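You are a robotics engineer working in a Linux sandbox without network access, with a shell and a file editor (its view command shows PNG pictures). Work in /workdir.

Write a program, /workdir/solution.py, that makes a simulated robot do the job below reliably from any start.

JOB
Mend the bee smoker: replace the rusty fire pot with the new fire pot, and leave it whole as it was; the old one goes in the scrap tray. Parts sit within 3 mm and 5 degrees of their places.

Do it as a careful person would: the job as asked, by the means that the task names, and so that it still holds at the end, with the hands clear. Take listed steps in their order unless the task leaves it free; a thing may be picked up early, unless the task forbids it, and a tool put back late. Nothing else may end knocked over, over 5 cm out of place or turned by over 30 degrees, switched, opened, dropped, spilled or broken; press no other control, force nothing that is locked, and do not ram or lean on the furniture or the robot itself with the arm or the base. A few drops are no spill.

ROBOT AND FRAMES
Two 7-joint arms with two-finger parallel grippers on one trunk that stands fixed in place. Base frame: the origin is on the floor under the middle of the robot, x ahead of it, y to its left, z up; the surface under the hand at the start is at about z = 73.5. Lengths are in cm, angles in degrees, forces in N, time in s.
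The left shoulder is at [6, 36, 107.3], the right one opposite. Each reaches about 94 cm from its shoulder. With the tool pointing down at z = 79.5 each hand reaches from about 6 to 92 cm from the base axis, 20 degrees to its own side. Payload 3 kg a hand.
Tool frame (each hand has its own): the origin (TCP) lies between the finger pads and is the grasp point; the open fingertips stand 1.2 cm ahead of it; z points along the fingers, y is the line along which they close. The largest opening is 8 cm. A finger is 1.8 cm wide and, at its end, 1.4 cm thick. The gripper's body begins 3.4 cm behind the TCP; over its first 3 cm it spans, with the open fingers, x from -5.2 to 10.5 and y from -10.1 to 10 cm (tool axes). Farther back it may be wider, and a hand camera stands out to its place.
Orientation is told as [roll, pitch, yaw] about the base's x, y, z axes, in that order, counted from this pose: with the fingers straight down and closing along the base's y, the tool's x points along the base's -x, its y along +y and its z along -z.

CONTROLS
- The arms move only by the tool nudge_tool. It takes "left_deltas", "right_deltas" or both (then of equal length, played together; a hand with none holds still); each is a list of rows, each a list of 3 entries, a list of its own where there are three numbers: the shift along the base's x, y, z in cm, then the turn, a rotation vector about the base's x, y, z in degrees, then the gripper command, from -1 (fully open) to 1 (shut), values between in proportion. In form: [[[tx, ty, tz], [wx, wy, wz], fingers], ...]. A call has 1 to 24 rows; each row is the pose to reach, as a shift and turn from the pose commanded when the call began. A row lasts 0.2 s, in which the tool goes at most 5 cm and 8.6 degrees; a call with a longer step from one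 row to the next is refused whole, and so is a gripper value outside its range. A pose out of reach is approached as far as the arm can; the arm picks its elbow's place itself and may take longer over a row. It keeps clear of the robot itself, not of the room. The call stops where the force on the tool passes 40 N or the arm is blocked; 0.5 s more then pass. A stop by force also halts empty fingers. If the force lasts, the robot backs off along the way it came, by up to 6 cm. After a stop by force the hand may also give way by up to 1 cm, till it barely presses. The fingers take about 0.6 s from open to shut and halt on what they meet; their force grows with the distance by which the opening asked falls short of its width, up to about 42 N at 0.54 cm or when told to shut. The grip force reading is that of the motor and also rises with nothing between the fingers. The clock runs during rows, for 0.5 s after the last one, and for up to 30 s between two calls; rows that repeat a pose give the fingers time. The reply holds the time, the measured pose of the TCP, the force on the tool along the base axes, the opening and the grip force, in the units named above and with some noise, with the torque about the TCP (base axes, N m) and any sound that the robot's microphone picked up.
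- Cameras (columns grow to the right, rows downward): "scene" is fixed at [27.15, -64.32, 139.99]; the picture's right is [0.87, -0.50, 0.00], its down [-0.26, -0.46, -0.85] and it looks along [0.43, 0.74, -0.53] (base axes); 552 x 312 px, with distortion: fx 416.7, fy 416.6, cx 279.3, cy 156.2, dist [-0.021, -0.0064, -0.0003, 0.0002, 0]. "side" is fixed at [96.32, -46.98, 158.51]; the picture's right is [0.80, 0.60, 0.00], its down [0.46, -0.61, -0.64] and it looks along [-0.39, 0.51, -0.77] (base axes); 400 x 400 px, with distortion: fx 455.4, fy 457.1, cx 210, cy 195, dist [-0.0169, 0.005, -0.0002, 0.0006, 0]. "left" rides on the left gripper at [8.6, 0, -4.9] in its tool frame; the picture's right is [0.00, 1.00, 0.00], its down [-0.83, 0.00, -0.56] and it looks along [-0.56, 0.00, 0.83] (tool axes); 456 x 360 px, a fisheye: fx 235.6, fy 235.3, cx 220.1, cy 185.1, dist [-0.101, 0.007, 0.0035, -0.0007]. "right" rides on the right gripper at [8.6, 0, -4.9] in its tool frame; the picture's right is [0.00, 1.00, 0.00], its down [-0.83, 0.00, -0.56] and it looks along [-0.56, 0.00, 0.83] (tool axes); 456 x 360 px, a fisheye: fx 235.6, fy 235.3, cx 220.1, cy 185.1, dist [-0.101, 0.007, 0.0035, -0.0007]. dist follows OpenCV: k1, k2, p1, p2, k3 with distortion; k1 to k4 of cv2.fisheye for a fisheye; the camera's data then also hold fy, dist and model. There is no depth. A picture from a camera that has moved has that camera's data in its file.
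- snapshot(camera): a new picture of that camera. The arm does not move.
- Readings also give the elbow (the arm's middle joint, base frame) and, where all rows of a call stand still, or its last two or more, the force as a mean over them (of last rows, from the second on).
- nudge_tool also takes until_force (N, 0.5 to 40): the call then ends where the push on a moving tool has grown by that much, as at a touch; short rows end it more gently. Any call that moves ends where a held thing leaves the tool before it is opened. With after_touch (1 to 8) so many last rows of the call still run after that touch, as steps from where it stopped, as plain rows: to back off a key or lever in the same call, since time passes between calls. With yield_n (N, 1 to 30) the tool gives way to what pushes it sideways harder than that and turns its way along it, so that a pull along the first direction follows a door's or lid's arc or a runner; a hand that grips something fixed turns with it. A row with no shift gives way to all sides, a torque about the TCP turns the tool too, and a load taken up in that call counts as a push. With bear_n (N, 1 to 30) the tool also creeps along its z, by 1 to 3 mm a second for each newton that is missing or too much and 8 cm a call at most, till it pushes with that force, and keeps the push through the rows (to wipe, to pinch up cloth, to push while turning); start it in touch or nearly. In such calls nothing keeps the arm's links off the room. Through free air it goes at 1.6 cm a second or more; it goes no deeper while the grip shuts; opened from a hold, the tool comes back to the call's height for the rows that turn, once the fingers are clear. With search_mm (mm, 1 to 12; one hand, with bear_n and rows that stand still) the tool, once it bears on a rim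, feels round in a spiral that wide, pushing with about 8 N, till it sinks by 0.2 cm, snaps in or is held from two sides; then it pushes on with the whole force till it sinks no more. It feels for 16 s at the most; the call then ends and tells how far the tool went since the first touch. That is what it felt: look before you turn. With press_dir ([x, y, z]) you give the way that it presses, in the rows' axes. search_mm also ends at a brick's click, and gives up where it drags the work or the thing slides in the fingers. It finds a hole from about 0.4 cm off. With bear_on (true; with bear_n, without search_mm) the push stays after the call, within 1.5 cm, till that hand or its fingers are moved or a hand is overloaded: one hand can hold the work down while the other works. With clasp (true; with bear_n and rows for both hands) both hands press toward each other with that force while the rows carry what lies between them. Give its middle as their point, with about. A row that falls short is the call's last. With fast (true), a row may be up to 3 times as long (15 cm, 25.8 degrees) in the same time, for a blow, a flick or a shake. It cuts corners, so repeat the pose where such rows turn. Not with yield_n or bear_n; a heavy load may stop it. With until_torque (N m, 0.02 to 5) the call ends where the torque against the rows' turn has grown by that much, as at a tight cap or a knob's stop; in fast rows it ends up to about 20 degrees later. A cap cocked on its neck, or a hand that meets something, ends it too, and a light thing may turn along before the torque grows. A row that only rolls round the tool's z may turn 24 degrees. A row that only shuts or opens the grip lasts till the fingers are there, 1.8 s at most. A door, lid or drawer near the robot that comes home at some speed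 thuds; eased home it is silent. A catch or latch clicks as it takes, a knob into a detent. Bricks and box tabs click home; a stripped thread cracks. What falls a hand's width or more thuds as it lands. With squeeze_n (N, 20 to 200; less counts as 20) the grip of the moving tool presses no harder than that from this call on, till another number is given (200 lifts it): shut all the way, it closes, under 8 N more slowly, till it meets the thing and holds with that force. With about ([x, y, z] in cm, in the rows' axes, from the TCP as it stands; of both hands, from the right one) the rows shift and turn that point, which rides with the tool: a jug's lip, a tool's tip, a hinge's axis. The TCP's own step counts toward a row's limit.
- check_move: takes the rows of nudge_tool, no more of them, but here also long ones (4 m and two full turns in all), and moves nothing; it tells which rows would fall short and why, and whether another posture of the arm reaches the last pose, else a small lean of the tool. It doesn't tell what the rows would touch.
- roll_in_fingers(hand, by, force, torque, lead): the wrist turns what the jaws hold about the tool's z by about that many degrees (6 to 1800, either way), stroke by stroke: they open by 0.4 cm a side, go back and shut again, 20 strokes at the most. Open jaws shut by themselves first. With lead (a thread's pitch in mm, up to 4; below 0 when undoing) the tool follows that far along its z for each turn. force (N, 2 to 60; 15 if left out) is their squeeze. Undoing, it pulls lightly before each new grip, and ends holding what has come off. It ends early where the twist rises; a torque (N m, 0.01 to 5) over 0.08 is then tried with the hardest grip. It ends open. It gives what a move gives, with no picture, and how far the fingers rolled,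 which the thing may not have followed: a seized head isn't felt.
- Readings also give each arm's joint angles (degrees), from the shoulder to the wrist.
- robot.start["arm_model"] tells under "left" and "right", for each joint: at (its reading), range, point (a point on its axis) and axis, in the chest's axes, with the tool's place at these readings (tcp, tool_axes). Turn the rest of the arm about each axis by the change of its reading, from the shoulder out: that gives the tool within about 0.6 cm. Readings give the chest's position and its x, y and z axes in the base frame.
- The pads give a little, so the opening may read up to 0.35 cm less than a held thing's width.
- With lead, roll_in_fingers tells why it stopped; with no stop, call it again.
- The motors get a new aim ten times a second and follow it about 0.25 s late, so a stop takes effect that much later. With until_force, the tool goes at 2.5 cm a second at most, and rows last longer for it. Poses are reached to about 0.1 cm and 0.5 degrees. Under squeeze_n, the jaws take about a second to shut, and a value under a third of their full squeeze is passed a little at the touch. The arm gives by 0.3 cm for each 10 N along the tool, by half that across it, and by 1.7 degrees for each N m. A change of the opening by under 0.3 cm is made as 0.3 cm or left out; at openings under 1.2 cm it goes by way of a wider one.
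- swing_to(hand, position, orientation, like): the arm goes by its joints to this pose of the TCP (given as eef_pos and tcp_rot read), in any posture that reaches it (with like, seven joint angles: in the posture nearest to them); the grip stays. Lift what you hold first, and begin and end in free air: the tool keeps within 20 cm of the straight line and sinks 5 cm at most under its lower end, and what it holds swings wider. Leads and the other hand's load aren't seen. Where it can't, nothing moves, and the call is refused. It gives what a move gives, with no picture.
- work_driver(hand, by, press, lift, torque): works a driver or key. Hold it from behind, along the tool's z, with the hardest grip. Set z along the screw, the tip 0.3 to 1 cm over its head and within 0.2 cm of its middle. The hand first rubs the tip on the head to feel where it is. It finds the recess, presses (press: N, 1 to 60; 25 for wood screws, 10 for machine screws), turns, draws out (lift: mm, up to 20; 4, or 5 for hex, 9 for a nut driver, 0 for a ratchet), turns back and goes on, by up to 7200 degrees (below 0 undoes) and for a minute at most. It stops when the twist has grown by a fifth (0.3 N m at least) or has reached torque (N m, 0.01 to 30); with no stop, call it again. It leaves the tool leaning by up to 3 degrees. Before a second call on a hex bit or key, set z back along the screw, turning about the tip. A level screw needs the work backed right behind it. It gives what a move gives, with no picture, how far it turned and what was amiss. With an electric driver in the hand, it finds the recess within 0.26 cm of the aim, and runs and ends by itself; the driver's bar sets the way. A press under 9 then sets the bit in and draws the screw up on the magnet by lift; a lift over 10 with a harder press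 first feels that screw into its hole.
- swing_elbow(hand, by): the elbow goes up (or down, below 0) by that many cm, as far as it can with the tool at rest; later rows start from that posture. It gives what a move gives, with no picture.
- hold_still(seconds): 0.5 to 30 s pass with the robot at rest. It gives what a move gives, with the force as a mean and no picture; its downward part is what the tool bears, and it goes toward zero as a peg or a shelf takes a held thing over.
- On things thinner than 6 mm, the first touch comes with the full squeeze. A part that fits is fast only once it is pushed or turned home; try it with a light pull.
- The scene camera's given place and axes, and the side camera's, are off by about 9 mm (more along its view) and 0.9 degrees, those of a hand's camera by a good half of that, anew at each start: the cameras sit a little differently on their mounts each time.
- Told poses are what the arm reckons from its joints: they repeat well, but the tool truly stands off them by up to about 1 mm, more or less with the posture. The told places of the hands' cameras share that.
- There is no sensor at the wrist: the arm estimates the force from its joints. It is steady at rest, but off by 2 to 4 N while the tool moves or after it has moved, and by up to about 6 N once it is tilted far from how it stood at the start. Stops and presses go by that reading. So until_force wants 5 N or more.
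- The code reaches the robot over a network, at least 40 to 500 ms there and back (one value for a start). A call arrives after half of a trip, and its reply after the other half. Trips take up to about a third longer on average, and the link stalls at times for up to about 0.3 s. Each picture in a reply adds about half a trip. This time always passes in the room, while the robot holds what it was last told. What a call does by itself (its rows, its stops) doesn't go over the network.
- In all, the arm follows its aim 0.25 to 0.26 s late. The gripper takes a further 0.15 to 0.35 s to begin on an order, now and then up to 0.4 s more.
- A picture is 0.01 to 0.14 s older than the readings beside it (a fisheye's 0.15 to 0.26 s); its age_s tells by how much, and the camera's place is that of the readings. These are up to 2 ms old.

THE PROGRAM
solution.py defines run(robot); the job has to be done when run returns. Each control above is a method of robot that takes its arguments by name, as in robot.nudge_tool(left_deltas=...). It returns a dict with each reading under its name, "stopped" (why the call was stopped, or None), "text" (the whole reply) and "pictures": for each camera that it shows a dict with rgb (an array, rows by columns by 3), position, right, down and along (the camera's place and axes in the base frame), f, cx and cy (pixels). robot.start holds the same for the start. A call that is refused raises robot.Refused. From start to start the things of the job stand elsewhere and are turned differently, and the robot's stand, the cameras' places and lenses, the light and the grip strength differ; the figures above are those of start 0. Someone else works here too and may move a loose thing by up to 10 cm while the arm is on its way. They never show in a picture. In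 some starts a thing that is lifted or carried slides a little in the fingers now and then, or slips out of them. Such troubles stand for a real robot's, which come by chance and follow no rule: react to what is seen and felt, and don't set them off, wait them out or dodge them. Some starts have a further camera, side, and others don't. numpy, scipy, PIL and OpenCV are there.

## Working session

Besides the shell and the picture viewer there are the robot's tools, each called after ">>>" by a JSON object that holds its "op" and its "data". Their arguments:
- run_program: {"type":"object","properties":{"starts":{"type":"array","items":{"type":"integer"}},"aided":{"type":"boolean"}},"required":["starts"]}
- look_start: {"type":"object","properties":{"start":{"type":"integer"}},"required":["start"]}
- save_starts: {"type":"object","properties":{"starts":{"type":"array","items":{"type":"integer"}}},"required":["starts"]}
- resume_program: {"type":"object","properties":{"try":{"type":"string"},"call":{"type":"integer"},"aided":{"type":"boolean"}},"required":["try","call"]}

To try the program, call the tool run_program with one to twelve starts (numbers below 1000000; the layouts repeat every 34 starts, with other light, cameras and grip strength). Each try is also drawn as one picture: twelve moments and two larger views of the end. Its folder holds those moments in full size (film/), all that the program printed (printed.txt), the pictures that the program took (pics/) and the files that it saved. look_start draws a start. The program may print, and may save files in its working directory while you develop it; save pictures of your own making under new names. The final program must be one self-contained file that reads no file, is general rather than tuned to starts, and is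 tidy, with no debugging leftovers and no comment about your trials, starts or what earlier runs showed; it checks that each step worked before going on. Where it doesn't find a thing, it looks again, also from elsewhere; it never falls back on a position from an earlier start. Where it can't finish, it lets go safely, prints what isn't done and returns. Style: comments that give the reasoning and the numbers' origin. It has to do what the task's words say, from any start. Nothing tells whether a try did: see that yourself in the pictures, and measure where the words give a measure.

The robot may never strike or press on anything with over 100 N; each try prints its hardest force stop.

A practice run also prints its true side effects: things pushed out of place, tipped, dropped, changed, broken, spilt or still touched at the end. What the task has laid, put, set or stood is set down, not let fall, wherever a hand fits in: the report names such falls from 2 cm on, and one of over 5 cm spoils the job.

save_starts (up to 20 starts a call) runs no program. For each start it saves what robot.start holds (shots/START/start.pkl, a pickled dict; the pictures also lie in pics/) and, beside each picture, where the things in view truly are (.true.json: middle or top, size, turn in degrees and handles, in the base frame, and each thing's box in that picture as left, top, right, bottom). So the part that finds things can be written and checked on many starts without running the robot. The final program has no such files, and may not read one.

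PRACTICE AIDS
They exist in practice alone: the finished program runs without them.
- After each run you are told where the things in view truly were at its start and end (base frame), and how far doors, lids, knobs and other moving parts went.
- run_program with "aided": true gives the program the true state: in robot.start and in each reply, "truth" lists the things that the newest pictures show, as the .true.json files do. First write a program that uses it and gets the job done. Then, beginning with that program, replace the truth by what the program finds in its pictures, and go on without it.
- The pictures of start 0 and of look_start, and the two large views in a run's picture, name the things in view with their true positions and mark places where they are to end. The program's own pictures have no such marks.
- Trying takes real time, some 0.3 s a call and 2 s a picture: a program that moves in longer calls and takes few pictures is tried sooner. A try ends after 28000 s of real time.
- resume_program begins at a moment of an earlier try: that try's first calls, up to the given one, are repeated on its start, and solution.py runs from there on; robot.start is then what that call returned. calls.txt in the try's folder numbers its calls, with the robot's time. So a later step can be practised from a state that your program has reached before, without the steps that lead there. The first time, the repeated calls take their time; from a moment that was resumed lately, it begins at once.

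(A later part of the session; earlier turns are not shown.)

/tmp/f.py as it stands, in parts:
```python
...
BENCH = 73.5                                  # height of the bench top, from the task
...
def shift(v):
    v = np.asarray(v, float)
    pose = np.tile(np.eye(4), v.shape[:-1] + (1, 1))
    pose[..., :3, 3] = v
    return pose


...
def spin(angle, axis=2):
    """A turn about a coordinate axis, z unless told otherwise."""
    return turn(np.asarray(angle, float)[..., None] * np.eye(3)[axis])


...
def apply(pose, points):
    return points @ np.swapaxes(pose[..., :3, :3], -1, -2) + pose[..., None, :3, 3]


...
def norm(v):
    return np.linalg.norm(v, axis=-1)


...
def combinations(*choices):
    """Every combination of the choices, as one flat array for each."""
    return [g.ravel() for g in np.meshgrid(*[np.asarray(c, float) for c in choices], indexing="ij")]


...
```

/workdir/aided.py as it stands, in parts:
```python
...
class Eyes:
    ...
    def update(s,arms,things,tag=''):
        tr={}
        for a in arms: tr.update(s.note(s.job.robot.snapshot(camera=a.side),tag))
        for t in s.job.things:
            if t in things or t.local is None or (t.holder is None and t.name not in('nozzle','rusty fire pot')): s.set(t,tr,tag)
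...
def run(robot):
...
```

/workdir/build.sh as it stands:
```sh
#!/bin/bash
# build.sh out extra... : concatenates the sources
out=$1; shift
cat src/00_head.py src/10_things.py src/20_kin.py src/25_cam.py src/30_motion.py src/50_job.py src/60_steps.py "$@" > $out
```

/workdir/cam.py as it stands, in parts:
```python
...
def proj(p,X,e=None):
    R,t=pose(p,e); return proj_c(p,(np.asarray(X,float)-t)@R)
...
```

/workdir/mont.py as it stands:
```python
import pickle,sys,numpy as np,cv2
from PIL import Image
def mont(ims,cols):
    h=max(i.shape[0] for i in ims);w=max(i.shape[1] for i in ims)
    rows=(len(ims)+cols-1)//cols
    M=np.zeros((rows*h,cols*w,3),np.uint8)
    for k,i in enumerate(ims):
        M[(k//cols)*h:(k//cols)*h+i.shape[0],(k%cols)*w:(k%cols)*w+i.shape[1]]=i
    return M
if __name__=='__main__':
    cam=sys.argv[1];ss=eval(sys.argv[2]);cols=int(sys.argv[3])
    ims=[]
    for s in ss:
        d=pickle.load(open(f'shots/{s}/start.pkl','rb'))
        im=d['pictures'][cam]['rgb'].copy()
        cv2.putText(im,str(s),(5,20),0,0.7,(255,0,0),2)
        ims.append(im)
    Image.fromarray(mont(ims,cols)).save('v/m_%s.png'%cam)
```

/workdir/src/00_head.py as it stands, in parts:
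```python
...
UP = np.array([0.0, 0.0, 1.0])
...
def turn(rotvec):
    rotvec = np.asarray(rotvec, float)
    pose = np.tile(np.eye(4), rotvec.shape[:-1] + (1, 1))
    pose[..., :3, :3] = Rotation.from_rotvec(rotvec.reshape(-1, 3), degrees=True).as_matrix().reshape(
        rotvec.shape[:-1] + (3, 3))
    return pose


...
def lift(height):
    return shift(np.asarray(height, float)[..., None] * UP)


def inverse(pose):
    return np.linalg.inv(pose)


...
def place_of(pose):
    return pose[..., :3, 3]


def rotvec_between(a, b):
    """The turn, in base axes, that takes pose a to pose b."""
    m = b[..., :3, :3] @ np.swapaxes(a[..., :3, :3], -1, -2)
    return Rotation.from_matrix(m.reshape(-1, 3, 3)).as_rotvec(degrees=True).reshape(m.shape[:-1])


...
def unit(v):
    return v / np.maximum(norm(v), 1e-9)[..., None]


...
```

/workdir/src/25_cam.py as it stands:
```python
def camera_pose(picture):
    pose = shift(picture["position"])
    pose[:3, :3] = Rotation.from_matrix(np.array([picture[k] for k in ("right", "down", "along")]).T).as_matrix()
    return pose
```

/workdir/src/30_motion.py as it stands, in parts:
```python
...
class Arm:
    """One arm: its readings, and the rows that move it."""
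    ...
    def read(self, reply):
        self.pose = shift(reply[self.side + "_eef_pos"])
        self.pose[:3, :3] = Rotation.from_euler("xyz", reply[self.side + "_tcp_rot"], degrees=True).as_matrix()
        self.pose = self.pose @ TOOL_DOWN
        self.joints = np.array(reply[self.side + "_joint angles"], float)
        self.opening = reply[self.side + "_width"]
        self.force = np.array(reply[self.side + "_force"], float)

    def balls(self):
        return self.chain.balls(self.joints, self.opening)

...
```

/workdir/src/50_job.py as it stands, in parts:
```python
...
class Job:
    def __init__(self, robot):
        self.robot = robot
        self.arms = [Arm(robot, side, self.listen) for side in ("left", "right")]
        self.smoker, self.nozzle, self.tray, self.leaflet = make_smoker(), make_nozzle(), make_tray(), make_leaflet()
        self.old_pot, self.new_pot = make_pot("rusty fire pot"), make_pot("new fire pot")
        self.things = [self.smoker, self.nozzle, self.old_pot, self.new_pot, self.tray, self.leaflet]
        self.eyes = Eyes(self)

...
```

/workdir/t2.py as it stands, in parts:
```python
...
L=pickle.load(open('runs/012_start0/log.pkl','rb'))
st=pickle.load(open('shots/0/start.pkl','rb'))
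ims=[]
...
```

```bash
cd /workdir && cat > data.py <<'E'
import pickle,glob,os,numpy as np
NAMES={'smoker':'bee smoker','nozzle':'smoker nozzle','rusty fire pot':'rusty fire pot','new fire pot':'new fire pot','scrap tray':'scrap tray','leaflet':'smoker leaflet'}
MID={'smoker':[3.75,0,6.4],'nozzle':[-0.35,0,6],'rusty fire pot':[0,0,7.25],'new fire pot':[0,0,7.25],'scrap tray':[0,0,1.5]}
def runs(pat='01[3678]'):
    return sorted(os.path.dirname(f)[5:] for f in glob.glob(f'runs/{pat}_*/views.pkl'))
def load(r):
    M,L=pickle.load(open(f'runs/{r}/views.pkl','rb'))
    return M,[dict(l,i=i) for i,l in enumerate(L) if l['cam'] in('left','right')]
E
./build.sh /tmp/base.py && cat > cs.py <<'E'
exec(open('/tmp/base.py').read())
from data import *
from cam import proj
import matplotlib
E
python cs.py; python - <<'E'
import pickle,json,glob
for n in range(34):
    for f in glob.glob(f'/workdir/shots/{n}/pics/*.true.json'):
        t=[t for t in json.load(open(f))['things'] if 'leaflet' in t['name']]
        if t: print(n,t[0]['centre'],t[0]['size'],t[0]['yaw']); break
E
```

```text
20 [95.9, -1.2, 86.8] [42.0, 19.3, 26.5] -95.0Traceback (most recent call last):
  File "/workdir/cs.py", line 4, in <module>
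    import matplotlib
ModuleNotFoundError: No module named 'matplotlib'
```

```bash
cd /workdir && cat > cs.py <<'E'
exec(open('/tmp/base.py').read())
from data import *
from cam import proj
from PIL import Image
# rough colour statistics from points well inside each part
S={}
def feat(c): 
    l=np.log(c+0.08); return np.stack([l[...,1],l[...,0]-l[...,1],l[...,2]-l[...,1]],-1)
rng=np.random.default_rng(0)
def pick(p,P):
    uv=proj(p,P).round().astype(int); ok=(uv[:,0]>=0)&(uv[:,0]<456)&(uv[:,1]>=0)&(uv[:,1]<250)&(np.hypot(uv[:,0]-p['cx'],uv[:,1]-p['cy'])<215)
    return p['rgb'][uv[ok,1],uv[ok,0]].astype(float)
for r in runs():
    M,L=load(r)
    for l in L:
        p=l['pic'];tr=l['truth']
        x,y=combinations(np.arange(45,100,3),np.arange(-45,46,3)); b=pick(p,np.stack([x,y,BENCH+0*x],-1))
        if len(b)<50: continue
        bench=np.median(b,0)
        def add(k,name,P):
            d=tr.get(NAMES[name])
            if d is None or d['tilt']>5: return
            T=shift(d['centre'])@spin(d['yaw'])@shift(-np.array(MID[name]))
            S.setdefault(k,[]).append(feat(pick(p,apply(T,P))/bench))
        U=lambda a,b,n=30: rng.uniform(a,b,(n,3))
        if l['tag']=='calib':
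            S.setdefault('bench',[]).append(feat(b[::8]/bench))
            add('copper','nozzle',U([-2.2,-2.2,2],[2.2,2.2,5.5]))
            add('leather','smoker',U([8,-1.5,12.3],[10,1.5,12.4],10))
            add('tray','scrap tray',U([-7,-4,.5],[7,4,.6]))
            add('mouth','new fire pot',U([-1,-1,14.5],[1,1,14.5],10))
            S.setdefault('hand',[]).append(feat(p['rgb'][345:355:5,150:300:20].reshape(-1,3)/bench))
        if l['tag']=='left' and l['things']['rusty fire pot'][0][2,3]<75 and norm(l['things']['rusty fire pot'][0][:2,3]-p['position'][:2])<14 and norm(l['things']['rusty fire pot'][0][:2,3]-l['things']['smoker'][0][:2,3])>5:
            add('rust','rusty fire pot',U([-1.8,-1.8,3],[1.8,1.8,9],100))
im=np.full((800,1600,3),255,np.uint8)
cols=dict(bench=(220,190,0),copper=(255,100,0),leather=(160,0,200),tray=(0,0,0),mouth=(0,150,255),rust=(200,0,0),hand=(0,180,0))
for k,v in S.items():
    v=np.concatenate(v); print(k,len(v),np.percentile(v,[5,25,50,75,95],axis=0).T.round(2).tolist())
    for f in v[rng.permutation(len(v))[:1500]]:
        cv2.circle(im,(int(300+f[1]*400),int(500-f[2]*400)),1,cols[k],-1)
        cv2.circle(im,(int(1100+f[1]*400),int(150-f[0]*250)),1,cols[k],-1)
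Image.fromarray(im).save('v/a.png')
E
python cs.py
```

```text
bench 8782 [[-1.14, -0.11, 0.08, 0.14, 0.22], [-0.16, -0.02, -0.0, 0.01, 0.26], [-0.1, -0.01, 0.01, 0.04, 0.33]]
copper 4680 [[-0.99, -0.75, -0.41, -0.22, -0.07], [0.12, 0.27, 0.31, 0.39, 0.53], [-0.49, -0.24, -0.15, -0.12, 0.01]]
leather 1560 [[-1.04, -0.93, -0.86, -0.79, -0.62], [0.08, 0.1, 0.12, 0.13, 0.16], [0.02, 0.2, 0.22, 0.24, 0.26]]
mouth 1199 [[-2.53, -2.53, -2.3, -1.68, -0.47], [-0.21, -0.14, -0.05, 0.0, 0.07], [-0.05, 0.0, 0.11, 0.26, 0.38]]
hand 2496 [[-0.38, 0.11, 0.22, 0.28, 0.37], [-0.2, -0.17, -0.16, -0.15, 0.01], [0.01, 0.27, 0.3, 0.31, 0.34]]
tray 3638 [[-1.23, -1.05, -0.94, -0.75, -0.53], [-0.21, -0.19, -0.17, -0.16, -0.13], [0.32, 0.36, 0.38, 0.4, 0.42]]
rust 1408 [[-1.52, -0.89, -0.73, -0.64, -0.55], [0.05, 0.27, 0.3, 0.31, 0.35], [-0.02, 0.03, 0.06, 0.09, 0.15]]
```

View /workdir/v/a.png

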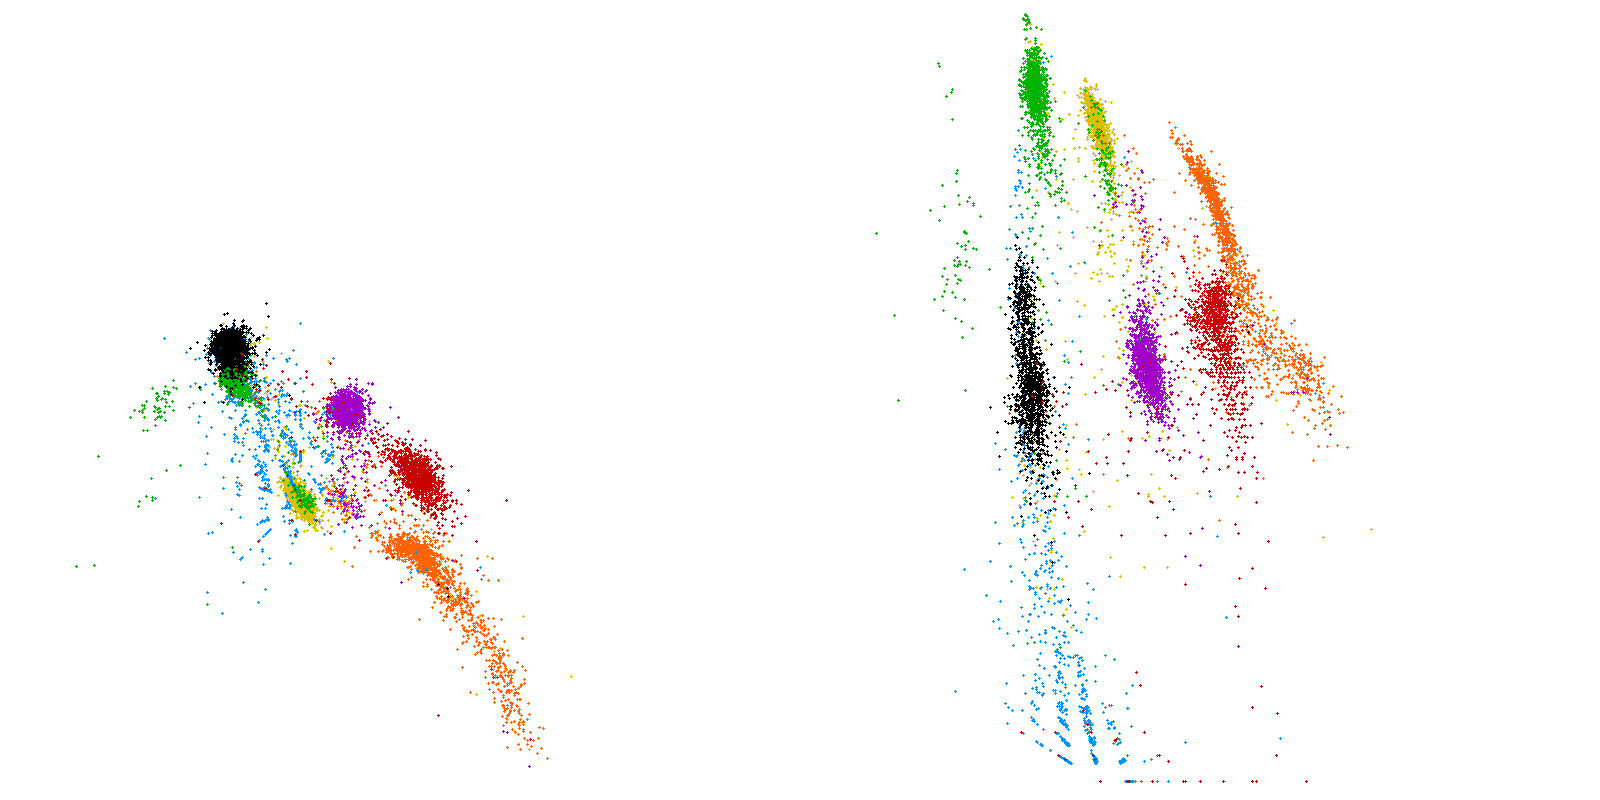

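```bash
cd /workdir && cat > src/10_things.py <<'E'
# ---------------------------------------------------------------- the things of the job
# Each thing is a few convex parts in a frame of its own, z up, origin under its axis. The sizes are measured
# from pictures of the parts. The smoker's x points from the can to the bellows; the nozzle shares that frame's
# directions, so its spout lies at -x.

POT_RADIUS, POT_HEIGHT = 2.95, 14.5
CAN_FLOOR, CAN_RIM = 0.4, 12.8
NOZZLE_SEAT = 11.5                            # height of the nozzle's lower edge when it is home
KNOB = np.array([1.25, 0.0, 10.8])            # middle of the wooden knob
KNOB_RADIUS = 1.13
TRAY_FLOOR = 0.4

# A colour is a range each of lightness, redness and blueness: the logs of green, red / green and blue / green,
# in a picture that has been divided by the colour of the bench. That takes out the light and the camera's cast.
ANY = (-9, 9)
COLOURS = {
    "bench": ((-0.45, 0.4), (-0.07, 0.08), (-0.09, 0.1)),
    "copper": (ANY, (0.15, 9), (-9, -0.03)),
    "rust": ((-9, -0.35), (0.17, 9), (-0.04, 0.2)),
    "leather": ((-1.4, -0.6), (0.04, 0.2), (0.12, 0.32)),
    "black": ((-9, -0.45), (-9, -0.07), (0.2, 9)),
    "grey": ((-0.5, 9), (-9, -0.08), (0.16, 9)),
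    "dark": ((-9, -0.45), ANY, ANY),
    "hollow": ((-9, -1.1), ANY, ANY),
}


def ring(radius, z, x=0.0, y=0.0):
    a = np.linspace(0, 2 * np.pi, 48, endpoint=False)
    return np.stack([x + radius * np.cos(a), y + radius * np.sin(a), z + 0 * a], -1)


def prism(outline, half_width):
    """An outline of (x, z) points drawn out along y."""
    return np.array([(x, y, z) for x, z in outline for y in (-half_width, half_width)], float)


def box(x, y, z):
    return np.stack(combinations(x, y, z), -1)


def thinned(points, spacing):
    """The numbers of those points that are left when one is kept in each cell of a grid."""
    return np.unique((points / spacing).round(), axis=0, return_index=True)[1]


class Solid:
    """A convex part that takes up room and hides what is behind it."""

    def __init__(self, *corners):
        self.corners = np.concatenate(corners)
        hull = ConvexHull(self.corners)
        self.planes = np.unique(hull.equations.round(4), axis=0)
        self.middle = self.corners.mean(0)
        self.radius = norm(self.corners - self.middle).max()
        steps = np.linspace(0, 1, int(4 * self.radius) + 2)
        a, b = combinations(steps, steps)
        skin = (np.stack([a, b, 1 - a - b], -1)[a + b < 1.001] @ self.corners[hull.simplices]).reshape(-1, 3)
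        self.skin = skin[thinned(skin, 0.6)]

    def over_planes(self, points):
        """How far the points lie outside each of its faces."""
        return points @ self.planes[:, :3].T + self.planes[:, 3]

    def distance(self, eye, rays):
        """How far each ray goes from the eye till it meets this part; infinite for those that pass by."""
        far = np.full(len(rays), np.inf)
        near = norm(np.cross(rays, self.middle - eye)) < self.radius
        pace = rays[near] @ self.planes[:, :3].T + 1e-12
        at = -self.over_planes(eye) / pace
        enter, leave = np.where(pace < 0, at, 0).max(-1), np.where(pace > 0, at, np.inf).min(-1)
        far[near] = np.where(enter < leave, enter, np.inf)
        return far


class Patch:
    """Parts of one colour. Pictures show them as an outline, and as spots that have that colour.

    Without a colour only the outline counts. A mirror has its colour only where it reflects the ceiling.
    """

    def __init__(self, colour, *solids, mirror=False):
        self.colour, self.solids, self.mirror = colour, solids, mirror
        spots, normals = [], []
        for solid in solids:
            skin = solid.skin[thinned(solid.skin, max(2.0, solid.radius / 4))]
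            for other in solids:
                skin = skin[(other.over_planes(skin).max(-1) > 0.1) | (other is solid)]
            normals.append(unit(np.exp(solid.over_planes(skin) / 0.2) @ solid.planes[:, :3]))
            spots.append(skin - 0.4 * normals[-1])
        self.spots, self.normals = np.concatenate(spots), np.concatenate(normals)

    def outline(self, eye):
        """Points of the outline as seen from the eye, and at each the direction out of it."""
        points, outward = [], []
        for solid in self.solids:
            p, n = outline_of(solid.corners, eye)
            free = np.ones(len(p), bool)
            for other in self.solids:
                free &= np.isinf(other.distance(eye, unit(p + 0.1 * n - eye))) | (other is solid)
            points.append(p[free])
            outward.append(n[free])
        return np.concatenate(points), np.concatenate(outward)


class Face:
    """A flat patch, which shows from one side only."""
    mirror = False

    def __init__(self, colour, corners, facing=UP):
        self.colour, self.facing = colour, unit(np.asarray(facing, float))
        self.corners = corners + 0.02 * self.facing
        self.middle = self.corners.mean(0)
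        rim = self.corners[::max(1, len(corners) // 8)] - self.middle
        self.spots = self.middle + np.concatenate([0.3 * rim, 0.75 * rim])
        self.normals = np.tile(self.facing, (len(self.spots), 1))

    def outline(self, eye):
        if unit(eye - self.middle) @ self.facing < 0.25:
            return np.zeros((2, 0, 3))
        return outline_of(self.corners, eye)


def outline_of(corners, eye):
    """Points about 3 pixels (0.013 radians) apart on the outline of a convex part, with their outward normals."""
    rays = unit(corners - eye)
    ahead = unit(rays.mean(0))
    if (rays @ ahead).min() < 0.05:
        return np.zeros((2, 0, 3))
    across = unit(np.cross(ahead, np.eye(3)[np.argmin(np.abs(ahead))]))
    flat = (rays / (rays @ ahead)[:, None]) @ np.stack([across, np.cross(ahead, across)], -1)
    loop = cv2.convexHull(flat.astype(np.float32), returnPoints=False)[:, 0]
    a, b = loop, np.roll(loop, -1)
    along = np.concatenate([[0], np.cumsum(norm(rays[b] - rays[a]))])
    at = np.interp(np.arange(0.0065, along[-1], 0.013), along, np.arange(len(along)))
    a, b, share = a[at.astype(int)], b[at.astype(int)], (at % 1)[:, None]
    normals = unit(np.cross(rays[a], rays[b]))
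    return corners[a] + share * (corners[b] - corners[a]), -normals * np.sign(normals @ ahead)[:, None]


class Thing:
    def __init__(self, name, solids, patches, grip=(0, 0, 0), width=None, opening=None):
        self.name, self.solids, self.patches = name, solids, patches
        self.grip, self.width = np.array(grip, float), width     # the point to hold it by and its width there
        self.opening = opening                  # how far the fingers open to take it
        self.skin = np.concatenate([s.skin for s in solids])
        self.local = None                       # its pose in the base frame, or in the frame of its holder
        self.holder = None                      # the arm that holds it, or the thing that it sits on

    @property
    def pose(self):
        return self.local if self.holder is None else self.holder.pose @ self.local

    def put(self, pose, holder=None):
        self.holder, self.local = holder, pose if holder is None else inverse(holder.pose) @ pose


def make_pot(name, rusty):
    body = Solid(ring(POT_RADIUS, 0), ring(POT_RADIUS, POT_HEIGHT))
    patches = [Patch("rust" if rusty else "grey", body, mirror=not rusty), Face("hollow", ring(2.68, POT_HEIGHT))]
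    return Thing(name, [body], patches, UP * (POT_HEIGHT - 0.6), 2 * POT_RADIUS, 8.0)


def make_smoker():
    can = Solid(ring(3.85, 0), ring(3.85, NOZZLE_SEAT))
    neck = Solid(ring(3.55, NOZZLE_SEAT), ring(3.55, CAN_RIM))
    boards = [Solid(prism([(5.4, 0), (6.0, 0), (6.0, 12.8), (5.4, 12.8)], 2.92)),
              Solid(prism([(6.3, 0.1), (6.9, 0), (11.3, 12.3), (10.75, 12.5)], 2.92))]
    leather = Solid(prism([(6.0, 0.5), (6.4, 0.5), (10.6, 12.2), (6.0, 12.4)], 2.6))
    patches = [Patch("dark", *boards, leather), Face("leather", prism([(10.6, 12.2), (6.0, 12.4)], 2.6)),
               Face("dark", ring(3.3, CAN_RIM)), Patch(None, neck, Solid(ring(3.85, 10.5), ring(3.85, NOZZLE_SEAT)))]
    return Thing("smoker", [can, neck, leather, *boards], patches)


def make_nozzle():
    shell = [Solid(ring(3.8, 0), ring(3.8, 4)), Solid(ring(3.8, 4), ring(0.95, 10.85, -3.9))]
    stem = Solid(ring(0.35, 6, KNOB[0]), ring(0.35, 9.3, KNOB[0]))
    knob = Solid(*[ring(r, z, KNOB[0]) for r, z in ((0.8, 9.3), (KNOB_RADIUS, 9.6), (KNOB_RADIUS, 11.7), (0.8, 12))])
    patches = [Patch("copper", *shell), Face("black", ring(0.95, 10.85, -3.9)), Patch(None, knob)]
    return Thing("nozzle", [*shell, stem, knob], patches, KNOB, 2 * KNOB_RADIUS, 3.8)


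def make_tray():
    walls = [Solid(box((s * 9.2, s * 9.5), (-6.5, 6.5), (0, 3))) for s in (-1, 1)]
    walls += [Solid(box((-9.5, 9.5), (s * 6.2, s * 6.5), (0, 3))) for s in (-1, 1)]
    rounded = Solid(*[ring(1.2, z, x, y)[::4] for x, y, z in box((-8.3, 8.3), (-5.3, 5.3), (0, 3.02))])
    return Thing("scrap tray", walls, [Patch("black", rounded)])


def make_leaflet():
    stand = Solid(prism([(0, 0), (19.3, 0), (15.5, 26.5), (14.5, 26.5)], 21))
    return Thing("leaflet", [stand], [Face("grey", prism([(0, 0), (14.5, 26.5)], 21), (-26.5, 0, 14.5))])


E
cat > src/40_vision.py <<'E'
# ---------------------------------------------------------------- measuring in pictures
# Only the hand cameras are used: they can be brought near, and their errors of mounting can be measured.

# How far a pose may be off, in cm along x, y, z and in degrees about them.
UNTOUCHED = (0.1, 0.1, 0.01, 0.05, 0.05, 0.7)
SLID = (2.0, 2.0, 0.01, 0.05, 0.05, 8.0)
LOOSE = (1.5, 1.5, 1.0, 8.0, 8.0, 8.0)
GRIPPED = (0.4, 0.06, 0.5, 1.5, 6.0, 1.5)     # in the tool's axes: flat pads let it swing about y, not much else
MOUNTED = (0.5, 0.5, 0.5, 0.6, 0.6, 0.6)      # a hand camera, from the task


def colour_likeness(shade, colour):
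    """From 0 to 1: how well these shades (see COLOURS) fit a colour."""
    low, high = np.array(COLOURS[colour], np.float32).T
    inside = np.minimum(shade - low, high - shade) / np.float32([0.3, 0.07, 0.08]) + 0.5
    return np.clip(np.minimum(np.minimum(inside[..., 0], inside[..., 1]), inside[..., 2]), 0, 1)


def sample(image, pixels):
    pixels = pixels.astype(np.float32)
    return cv2.remap(image, pixels, None, cv2.INTER_LINEAR, borderMode=cv2.BORDER_REPLICATE)


class View:
    """A picture of a hand camera, and where the robot stood in it."""

    def __init__(self, picture, arm, arms):
        self.arm, self.tool = arm, arm.pose
        self.focus, self.centre = np.array([picture["f"], picture["fy"]]), np.array([picture["cx"], picture["cy"]])
        self.lens = [*picture["dist"][::-1], 1]
        rgb = cv2.GaussianBlur(picture["rgb"].astype(np.float32), (0, 0), 0.6)
        self.size = np.array(rgb.shape[1::-1])
        self.balls = [np.concatenate(both) for both in zip(*[a.balls() for a in arms])]
        outside = norm(self.balls[0] - place_of(self.pose)) > self.balls[1] + 1.6      # all but the camera itself
        self.balls = [b[outside] for b in self.balls]
        grid = box(np.arange(42, 100, 2), np.arange(-50, 51, 2), [BENCH])
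        bench = sample(rgb, self.pixels(grid)[None])[0][self.shows(grid, [])]
        wooden = (bench[:, 0] > 1.15 * bench[:, 2]) & (bench[:, 0] < 1.4 * bench[:, 1]) & (bench[:, 1] > 60)
        self.image = rgb / (np.median(bench[wooden], 0) if wooden.sum() > 20 else np.float32([185, 155, 110]))
        self.shade = np.log(self.image + 0.08) @ np.float32([[0, 1, 0], [1, -1, -1], [0, 0, 1]])

    @property
    def pose(self):
        return self.tool @ self.arm.mount

    def pixels(self, points):
        local = (points - place_of(self.pose)) @ self.pose[:3, :3]
        off_axis = np.hypot(local[..., 0], local[..., 1]) + 1e-9
        angle = np.arctan2(off_axis, local[..., 2])
        bent = angle * np.polyval(self.lens, np.minimum(angle, 1.3) ** 2)
        return self.centre + self.focus * local[..., :2] * (bent / off_axis)[..., None]

    def within(self, pixels):
        """Whether they lie in the picture and in the fisheye's circle, which is about 230 pixels in radius."""
        return (np.abs(pixels - self.size / 2) < self.size / 2 - 4).all(-1) & (norm(pixels - self.size / 2) < 220)

    def depth(self, rays, things):
        """How far the camera sees along these rays before the robot or one of the things is in the way."""
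        eye, (centres, radii) = place_of(self.pose), self.balls
        along = rays @ (centres - eye).T
        spare = radii ** 2 - norm(centres - eye) ** 2 + along ** 2
        far = np.where((spare > 0) & (along > 0), along - np.sqrt(np.abs(spare)), np.inf).min(-1)
        for thing in things:
            pose = thing.pose
            for solid in thing.solids:
                far = np.minimum(far, solid.distance((eye - place_of(pose)) @ pose[:3, :3], rays @ pose[:3, :3]))
        return far

    def shows(self, points, things):
        offsets = points - place_of(self.pose)
        return self.within(self.pixels(points)) & (self.depth(unit(offsets), things) > norm(offsets) - 0.1)

    def edges(self, thing, things, reach):
        """Looks across the thing's outlines, this many cm each way, for edges that have its colour inside.

        Gives for each visible point of them its place, its normal and its pixels to the cm, and then the
        distance (cm) and the strength (0 to 1) of an edge at each step across.
        """
        pose, eye = thing.pose, place_of(self.pose)
        outlines = [patch.outline((eye - place_of(pose)) @ pose[:3, :3]) for patch in thing.patches]
        which = np.concatenate([np.full(len(p), k) for k, (p, _) in enumerate(outlines)])
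        points = apply(pose, np.concatenate([p for p, _ in outlines]))
        normals = np.concatenate([n for _, n in outlines]) @ pose[:3, :3].T
        seen = self.shows(points + 0.12 * normals - 0.3 * unit(points - eye), things)
        if seen.sum() < 3:
            return None
        points, normals, which = points[seen], normals[seen], which[seen]
        pixels = self.pixels(points)
        across = (self.pixels(points + 0.01 * normals) - pixels) / 0.01
        scale = norm(across)
        half = int(np.clip(reach * np.median(scale), 4, 45)) + 3
        steps = np.arange(-half, half + 1)
        line = pixels[:, None] + steps[:, None] * unit(across)[:, None]
        colours, shades = sample(self.image, line), sample(self.shade, line)
        slope = norm(colours[:, 2:] - colours[:, :-2])
        before, peak, after = slope[:, 1:-3], slope[:, 2:-2], slope[:, 3:-1]
        place = steps[3:-3] + np.clip((after - before) / (2 * (2 * peak - before - after) + 1e-6), -0.5, 0.5)
        strength = np.clip(peak / 0.15 - 0.3, 0, 1) * (peak > before) * (peak >= after) * self.within(line[:, 3:-3])
        for k, patch in enumerate(thing.patches):
            if patch.colour is None or patch.mirror:
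                strength[which == k] *= 0.4
            else:
                like = colour_likeness(shades[which == k], patch.colour)
                strength[which == k] *= np.clip(1.5 * (np.maximum(like[:, :-6], like[:, 1:-5])
                                                       - np.minimum(like[:, 5:-1], like[:, 6:])), 0, 1)
        self.which = which
        return points, normals, scale, place / scale[:, None], strength


def nudged(pose, pivot, twist):
    """The pose after a small shift and turn, told in the axes of the pivot and about its origin."""
    return pivot @ shift(twist[:3]) @ turn(twist[3:]) @ inverse(pivot) @ pose


def lever(pivot, points, normals):
    """How far the points go along their normals for each cm and degree of a twist about the pivot."""
    axes = pivot[:3, :3]
    return np.concatenate([normals @ axes, np.radians(np.cross(points - place_of(pivot), normals) @ axes)], -1)


def align(views, doubts, things, reach):
    """Shifts things, and cameras on their mounts, till the outlines lie on the edges of the views.

    doubts tells for each thing or arm how far it may be off. Edges count from `reach` cm off at first, and in
    the end only from a pixel or two. Gives for each thing how many points of outline are in sight, and how
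    many of them found their edge.
    """
    column = {item: slice(6 * k, 6 * k + 6) for k, item in enumerate(doubts)}
    starts, pivots = {}, {}
    for item in doubts:
        starts[item] = pivots[item] = item.mount if isinstance(item, Arm) else item.local
        if isinstance(item, Thing):
            pivots[item] = shift(apply(item.local, item.grip[None])[0])
    stiffness = 1 / np.concatenate(list(doubts.values())) ** 2
    twist = np.zeros(len(stiffness))
    for blur in np.concatenate([np.geomspace(reach, 0.06, int(4 + 8 * np.sqrt(reach))), [0.06]]):
        hessian, gradient = np.diag(stiffness), -stiffness * twist
        tally = {item: np.zeros(2) for item in doubts if isinstance(item, Thing)}
        for view in views:
            for thing in things:
                mover = thing if thing in tally else thing.holder
                found = view.edges(thing, things, 2.5 * blur) if mover in tally else None
                if found is None:
                    continue
                points, normals, scale, place, strength = found
                width = np.hypot(blur, 1.2 / scale)
                votes = strength * np.exp(-0.5 * (place / width[:, None]) ** 2)
                total = votes.sum(-1) + 1e-9
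                # Neighbouring points share their errors, so it takes about eight to count as one.
                weight = total / (total + 0.25) / (8 * width ** 2 / 4)
                rows = np.zeros((len(points), len(twist)))
                frame = np.eye(4) if mover.holder is None else mover.holder.pose
                rows[:, column[mover]] = lever(frame @ shift(twist[column[mover]][:3]) @ pivots[mover], points, normals)
                if view.arm in column:
                    rows[:, column[view.arm]] = -lever(view.pose, points, normals)
                hessian = hessian + rows.T @ (rows * weight[:, None])
                gradient = gradient + rows.T @ (weight * (votes * place).sum(-1) / total)
                tally[mover] += len(points), (total > 0.2).sum()
        twist += np.linalg.solve(hessian, gradient)
        for item in doubts:
            setattr(item, "mount" if isinstance(item, Arm) else "local",
                    nudged(starts[item], pivots[item], twist[column[item]]))
    return tally


E
cat > build.sh <<'E'
#!/bin/bash
# build.sh out extra... : concatenates the sources
out=$1; shift
cat src/00_head.py src/10_things.py src/20_kin.py src/25_cam.py src/30_motion.py src/40_vision.py src/50_job.py src/60_steps.py "$@" > $out
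E
sed -i 's/make_pot("rusty fire pot"), make_pot("new fire pot")/make_pot("rusty fire pot", True), make_pot("new fire pot", False)/' src/50_job.py
cat > off.py <<'E'
# offline harness
import subprocess,time,sys
subprocess.run(['./build.sh','/tmp/base.py']); exec(compile(open('/tmp/base.py').read(),'/tmp/base.py','exec'))
from data import *
from PIL import Image
from mont import mont
np.set_printoptions(suppress=True,linewidth=200,precision=2)
START=pickle.load(open('shots/0/start.pkl','rb'))
class R0: start=START
def make_things():
    return {t.name:t for t in [make_smoker(),make_nozzle(),make_pot('rusty fire pot',True),make_pot('new fire pot',False),make_tray(),make_leaflet()]}
def make_arms(M,L):
    R0.start=dict(START,arm_model=M)
    arms={s:Arm(R0,s,None) for s in('left','right')}
    for s,a in arms.items(): a.mount=L[0]['arms'][s].get('mount0',L[0]['arms'][s]['mount'])
    return arms
def set_arms(arms,l):
    for s,a in arms.items():
        d=l['arms'][s]; a.pose,a.joints,a.opening=d['pose'],d['joints'],d['opening']
def view_of(arms,l):
    set_arms(arms,l); v=View(l['pic'],arms[l['cam']],list(arms.values())); v.l=l; return v
def true_pose(name,d):
    if name=='leaflet': return shift(d['centre'])@spin(d['yaw']+90)@shift([-9.65,0,-13.3])
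    P=shift(d['centre'])@spin(d['yaw'])@shift(-np.array(MID[name]))
    return P
def first_truth(L,tags=('start','standby','calib')):
    tr={}
    for l in L:
        if l['tag'] in tags:
            for k,v in l['truth'].items(): tr.setdefault(k,v)
    return tr
def overlay(v,things,sc=2,crop=None,size=None,label=''):
    im=cv2.resize(v.l['pic']['rgb'],None,fx=sc,fy=sc,interpolation=cv2.INTER_CUBIC)
    for t in things:
        f=v.edges(t,things,0.2)
        if f is None: continue
        p,n,s,pl,st=f; tot=(st*np.exp(-.5*(pl/np.hypot(.06,1.2/s)[:,None])**2)).sum(-1)
        for (u,w),g in zip((v.pixels(p)+.5)*sc-.5,tot):
            cv2.circle(im,(int(u*8),int(w*8)),8,(0,255,0) if g>0.2 else (0,80,255),-1,cv2.LINE_AA,3)
    if crop is not None:
        c,half=crop; u,w=(v.pixels(np.array([c]))[0]*sc).astype(int); h=int(half*235*sc/norm(c-place_of(v.pose)))
        im=cv2.warpAffine(im,np.array([[size/2/h,0,size/2-u*size/2/h],[0,size/2/h,size/2-w*size/2/h]]),(size,size),flags=cv2.INTER_CUBIC)
    im=im[::-1,::-1].copy()
    cv2.putText(im,f"{label} {v.l['i']} {v.l['tag']} {v.l['cam']}",(5,15),0,0.5,(255,0,0),1)
    return im
def save(ims,cols,f='v/a.png'): Image.fromarray(mont(ims,cols)).save(f)
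E
cat > v1.py <<'E'
exec(open('off.py').read())
M,L=load(sys.argv[1]); arms=make_arms(M,L); T=make_things(); tr=first_truth(L)
for n in('smoker','new fire pot','scrap tray'):
    if NAMES[n] in tr: T[n].put(true_pose(n,tr[NAMES[n]]))
T['nozzle'].put(T['smoker'].pose@lift(NOZZLE_SEAT),T['smoker'])
th=[t for t in T.values() if t.local is not None]
t0=time.time(); V=[view_of(arms,l) for l in L if l['tag'] in('start','standby','calib')]; print(time.time()-t0)
P0={t:t.pose for t in th}; m0={a:a.mount for a in arms.values()}
d={t:SLID for t in th if t.holder is None}; d.update({a:MOUNTED for a in arms.values()})
t0=time.time(); ta=align(V,d,th,1.0); print(time.time()-t0,{k.name:v for k,v in ta.items()})
for t in th: print(t.name,place_of(t.pose)-place_of(P0[t]),rotvec_between(P0[t],t.pose))
for a in m0: e=inverse(m0[a])@a.mount; print(a.side,place_of(e),rotvec_between(np.eye(4),e))
save([overlay(v,th,4,(place_of(T['smoker'].pose)+UP*12,14),640) for v in V[-6:]],3)
E
python v1.py 018_start12
```

```text
0.09043312072753906
1.8818011283874512 {'smoker': array([2203., 1485.]), 'new fire pot': array([739., 633.]), 'scrap tray': array([818., 633.])}
smoker [-0.07 -0.19  0.  ] [0.   0.02 0.61]
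nozzle [-0.07 -0.19  0.  ] [0.   0.02 0.61]
new fire pot [-0.04  0.16  0.  ] [-0.   -0.   -0.82]
scrap tray [ 0.15  0.15 -0.01] [-0.01  0.02 -0.67]
left [ 0.15 -0.15 -0.39] [-0.18  0.82  0.21]
right [-0.14  0.22 -0.35] [-0.33  0.36 -0.07]
```

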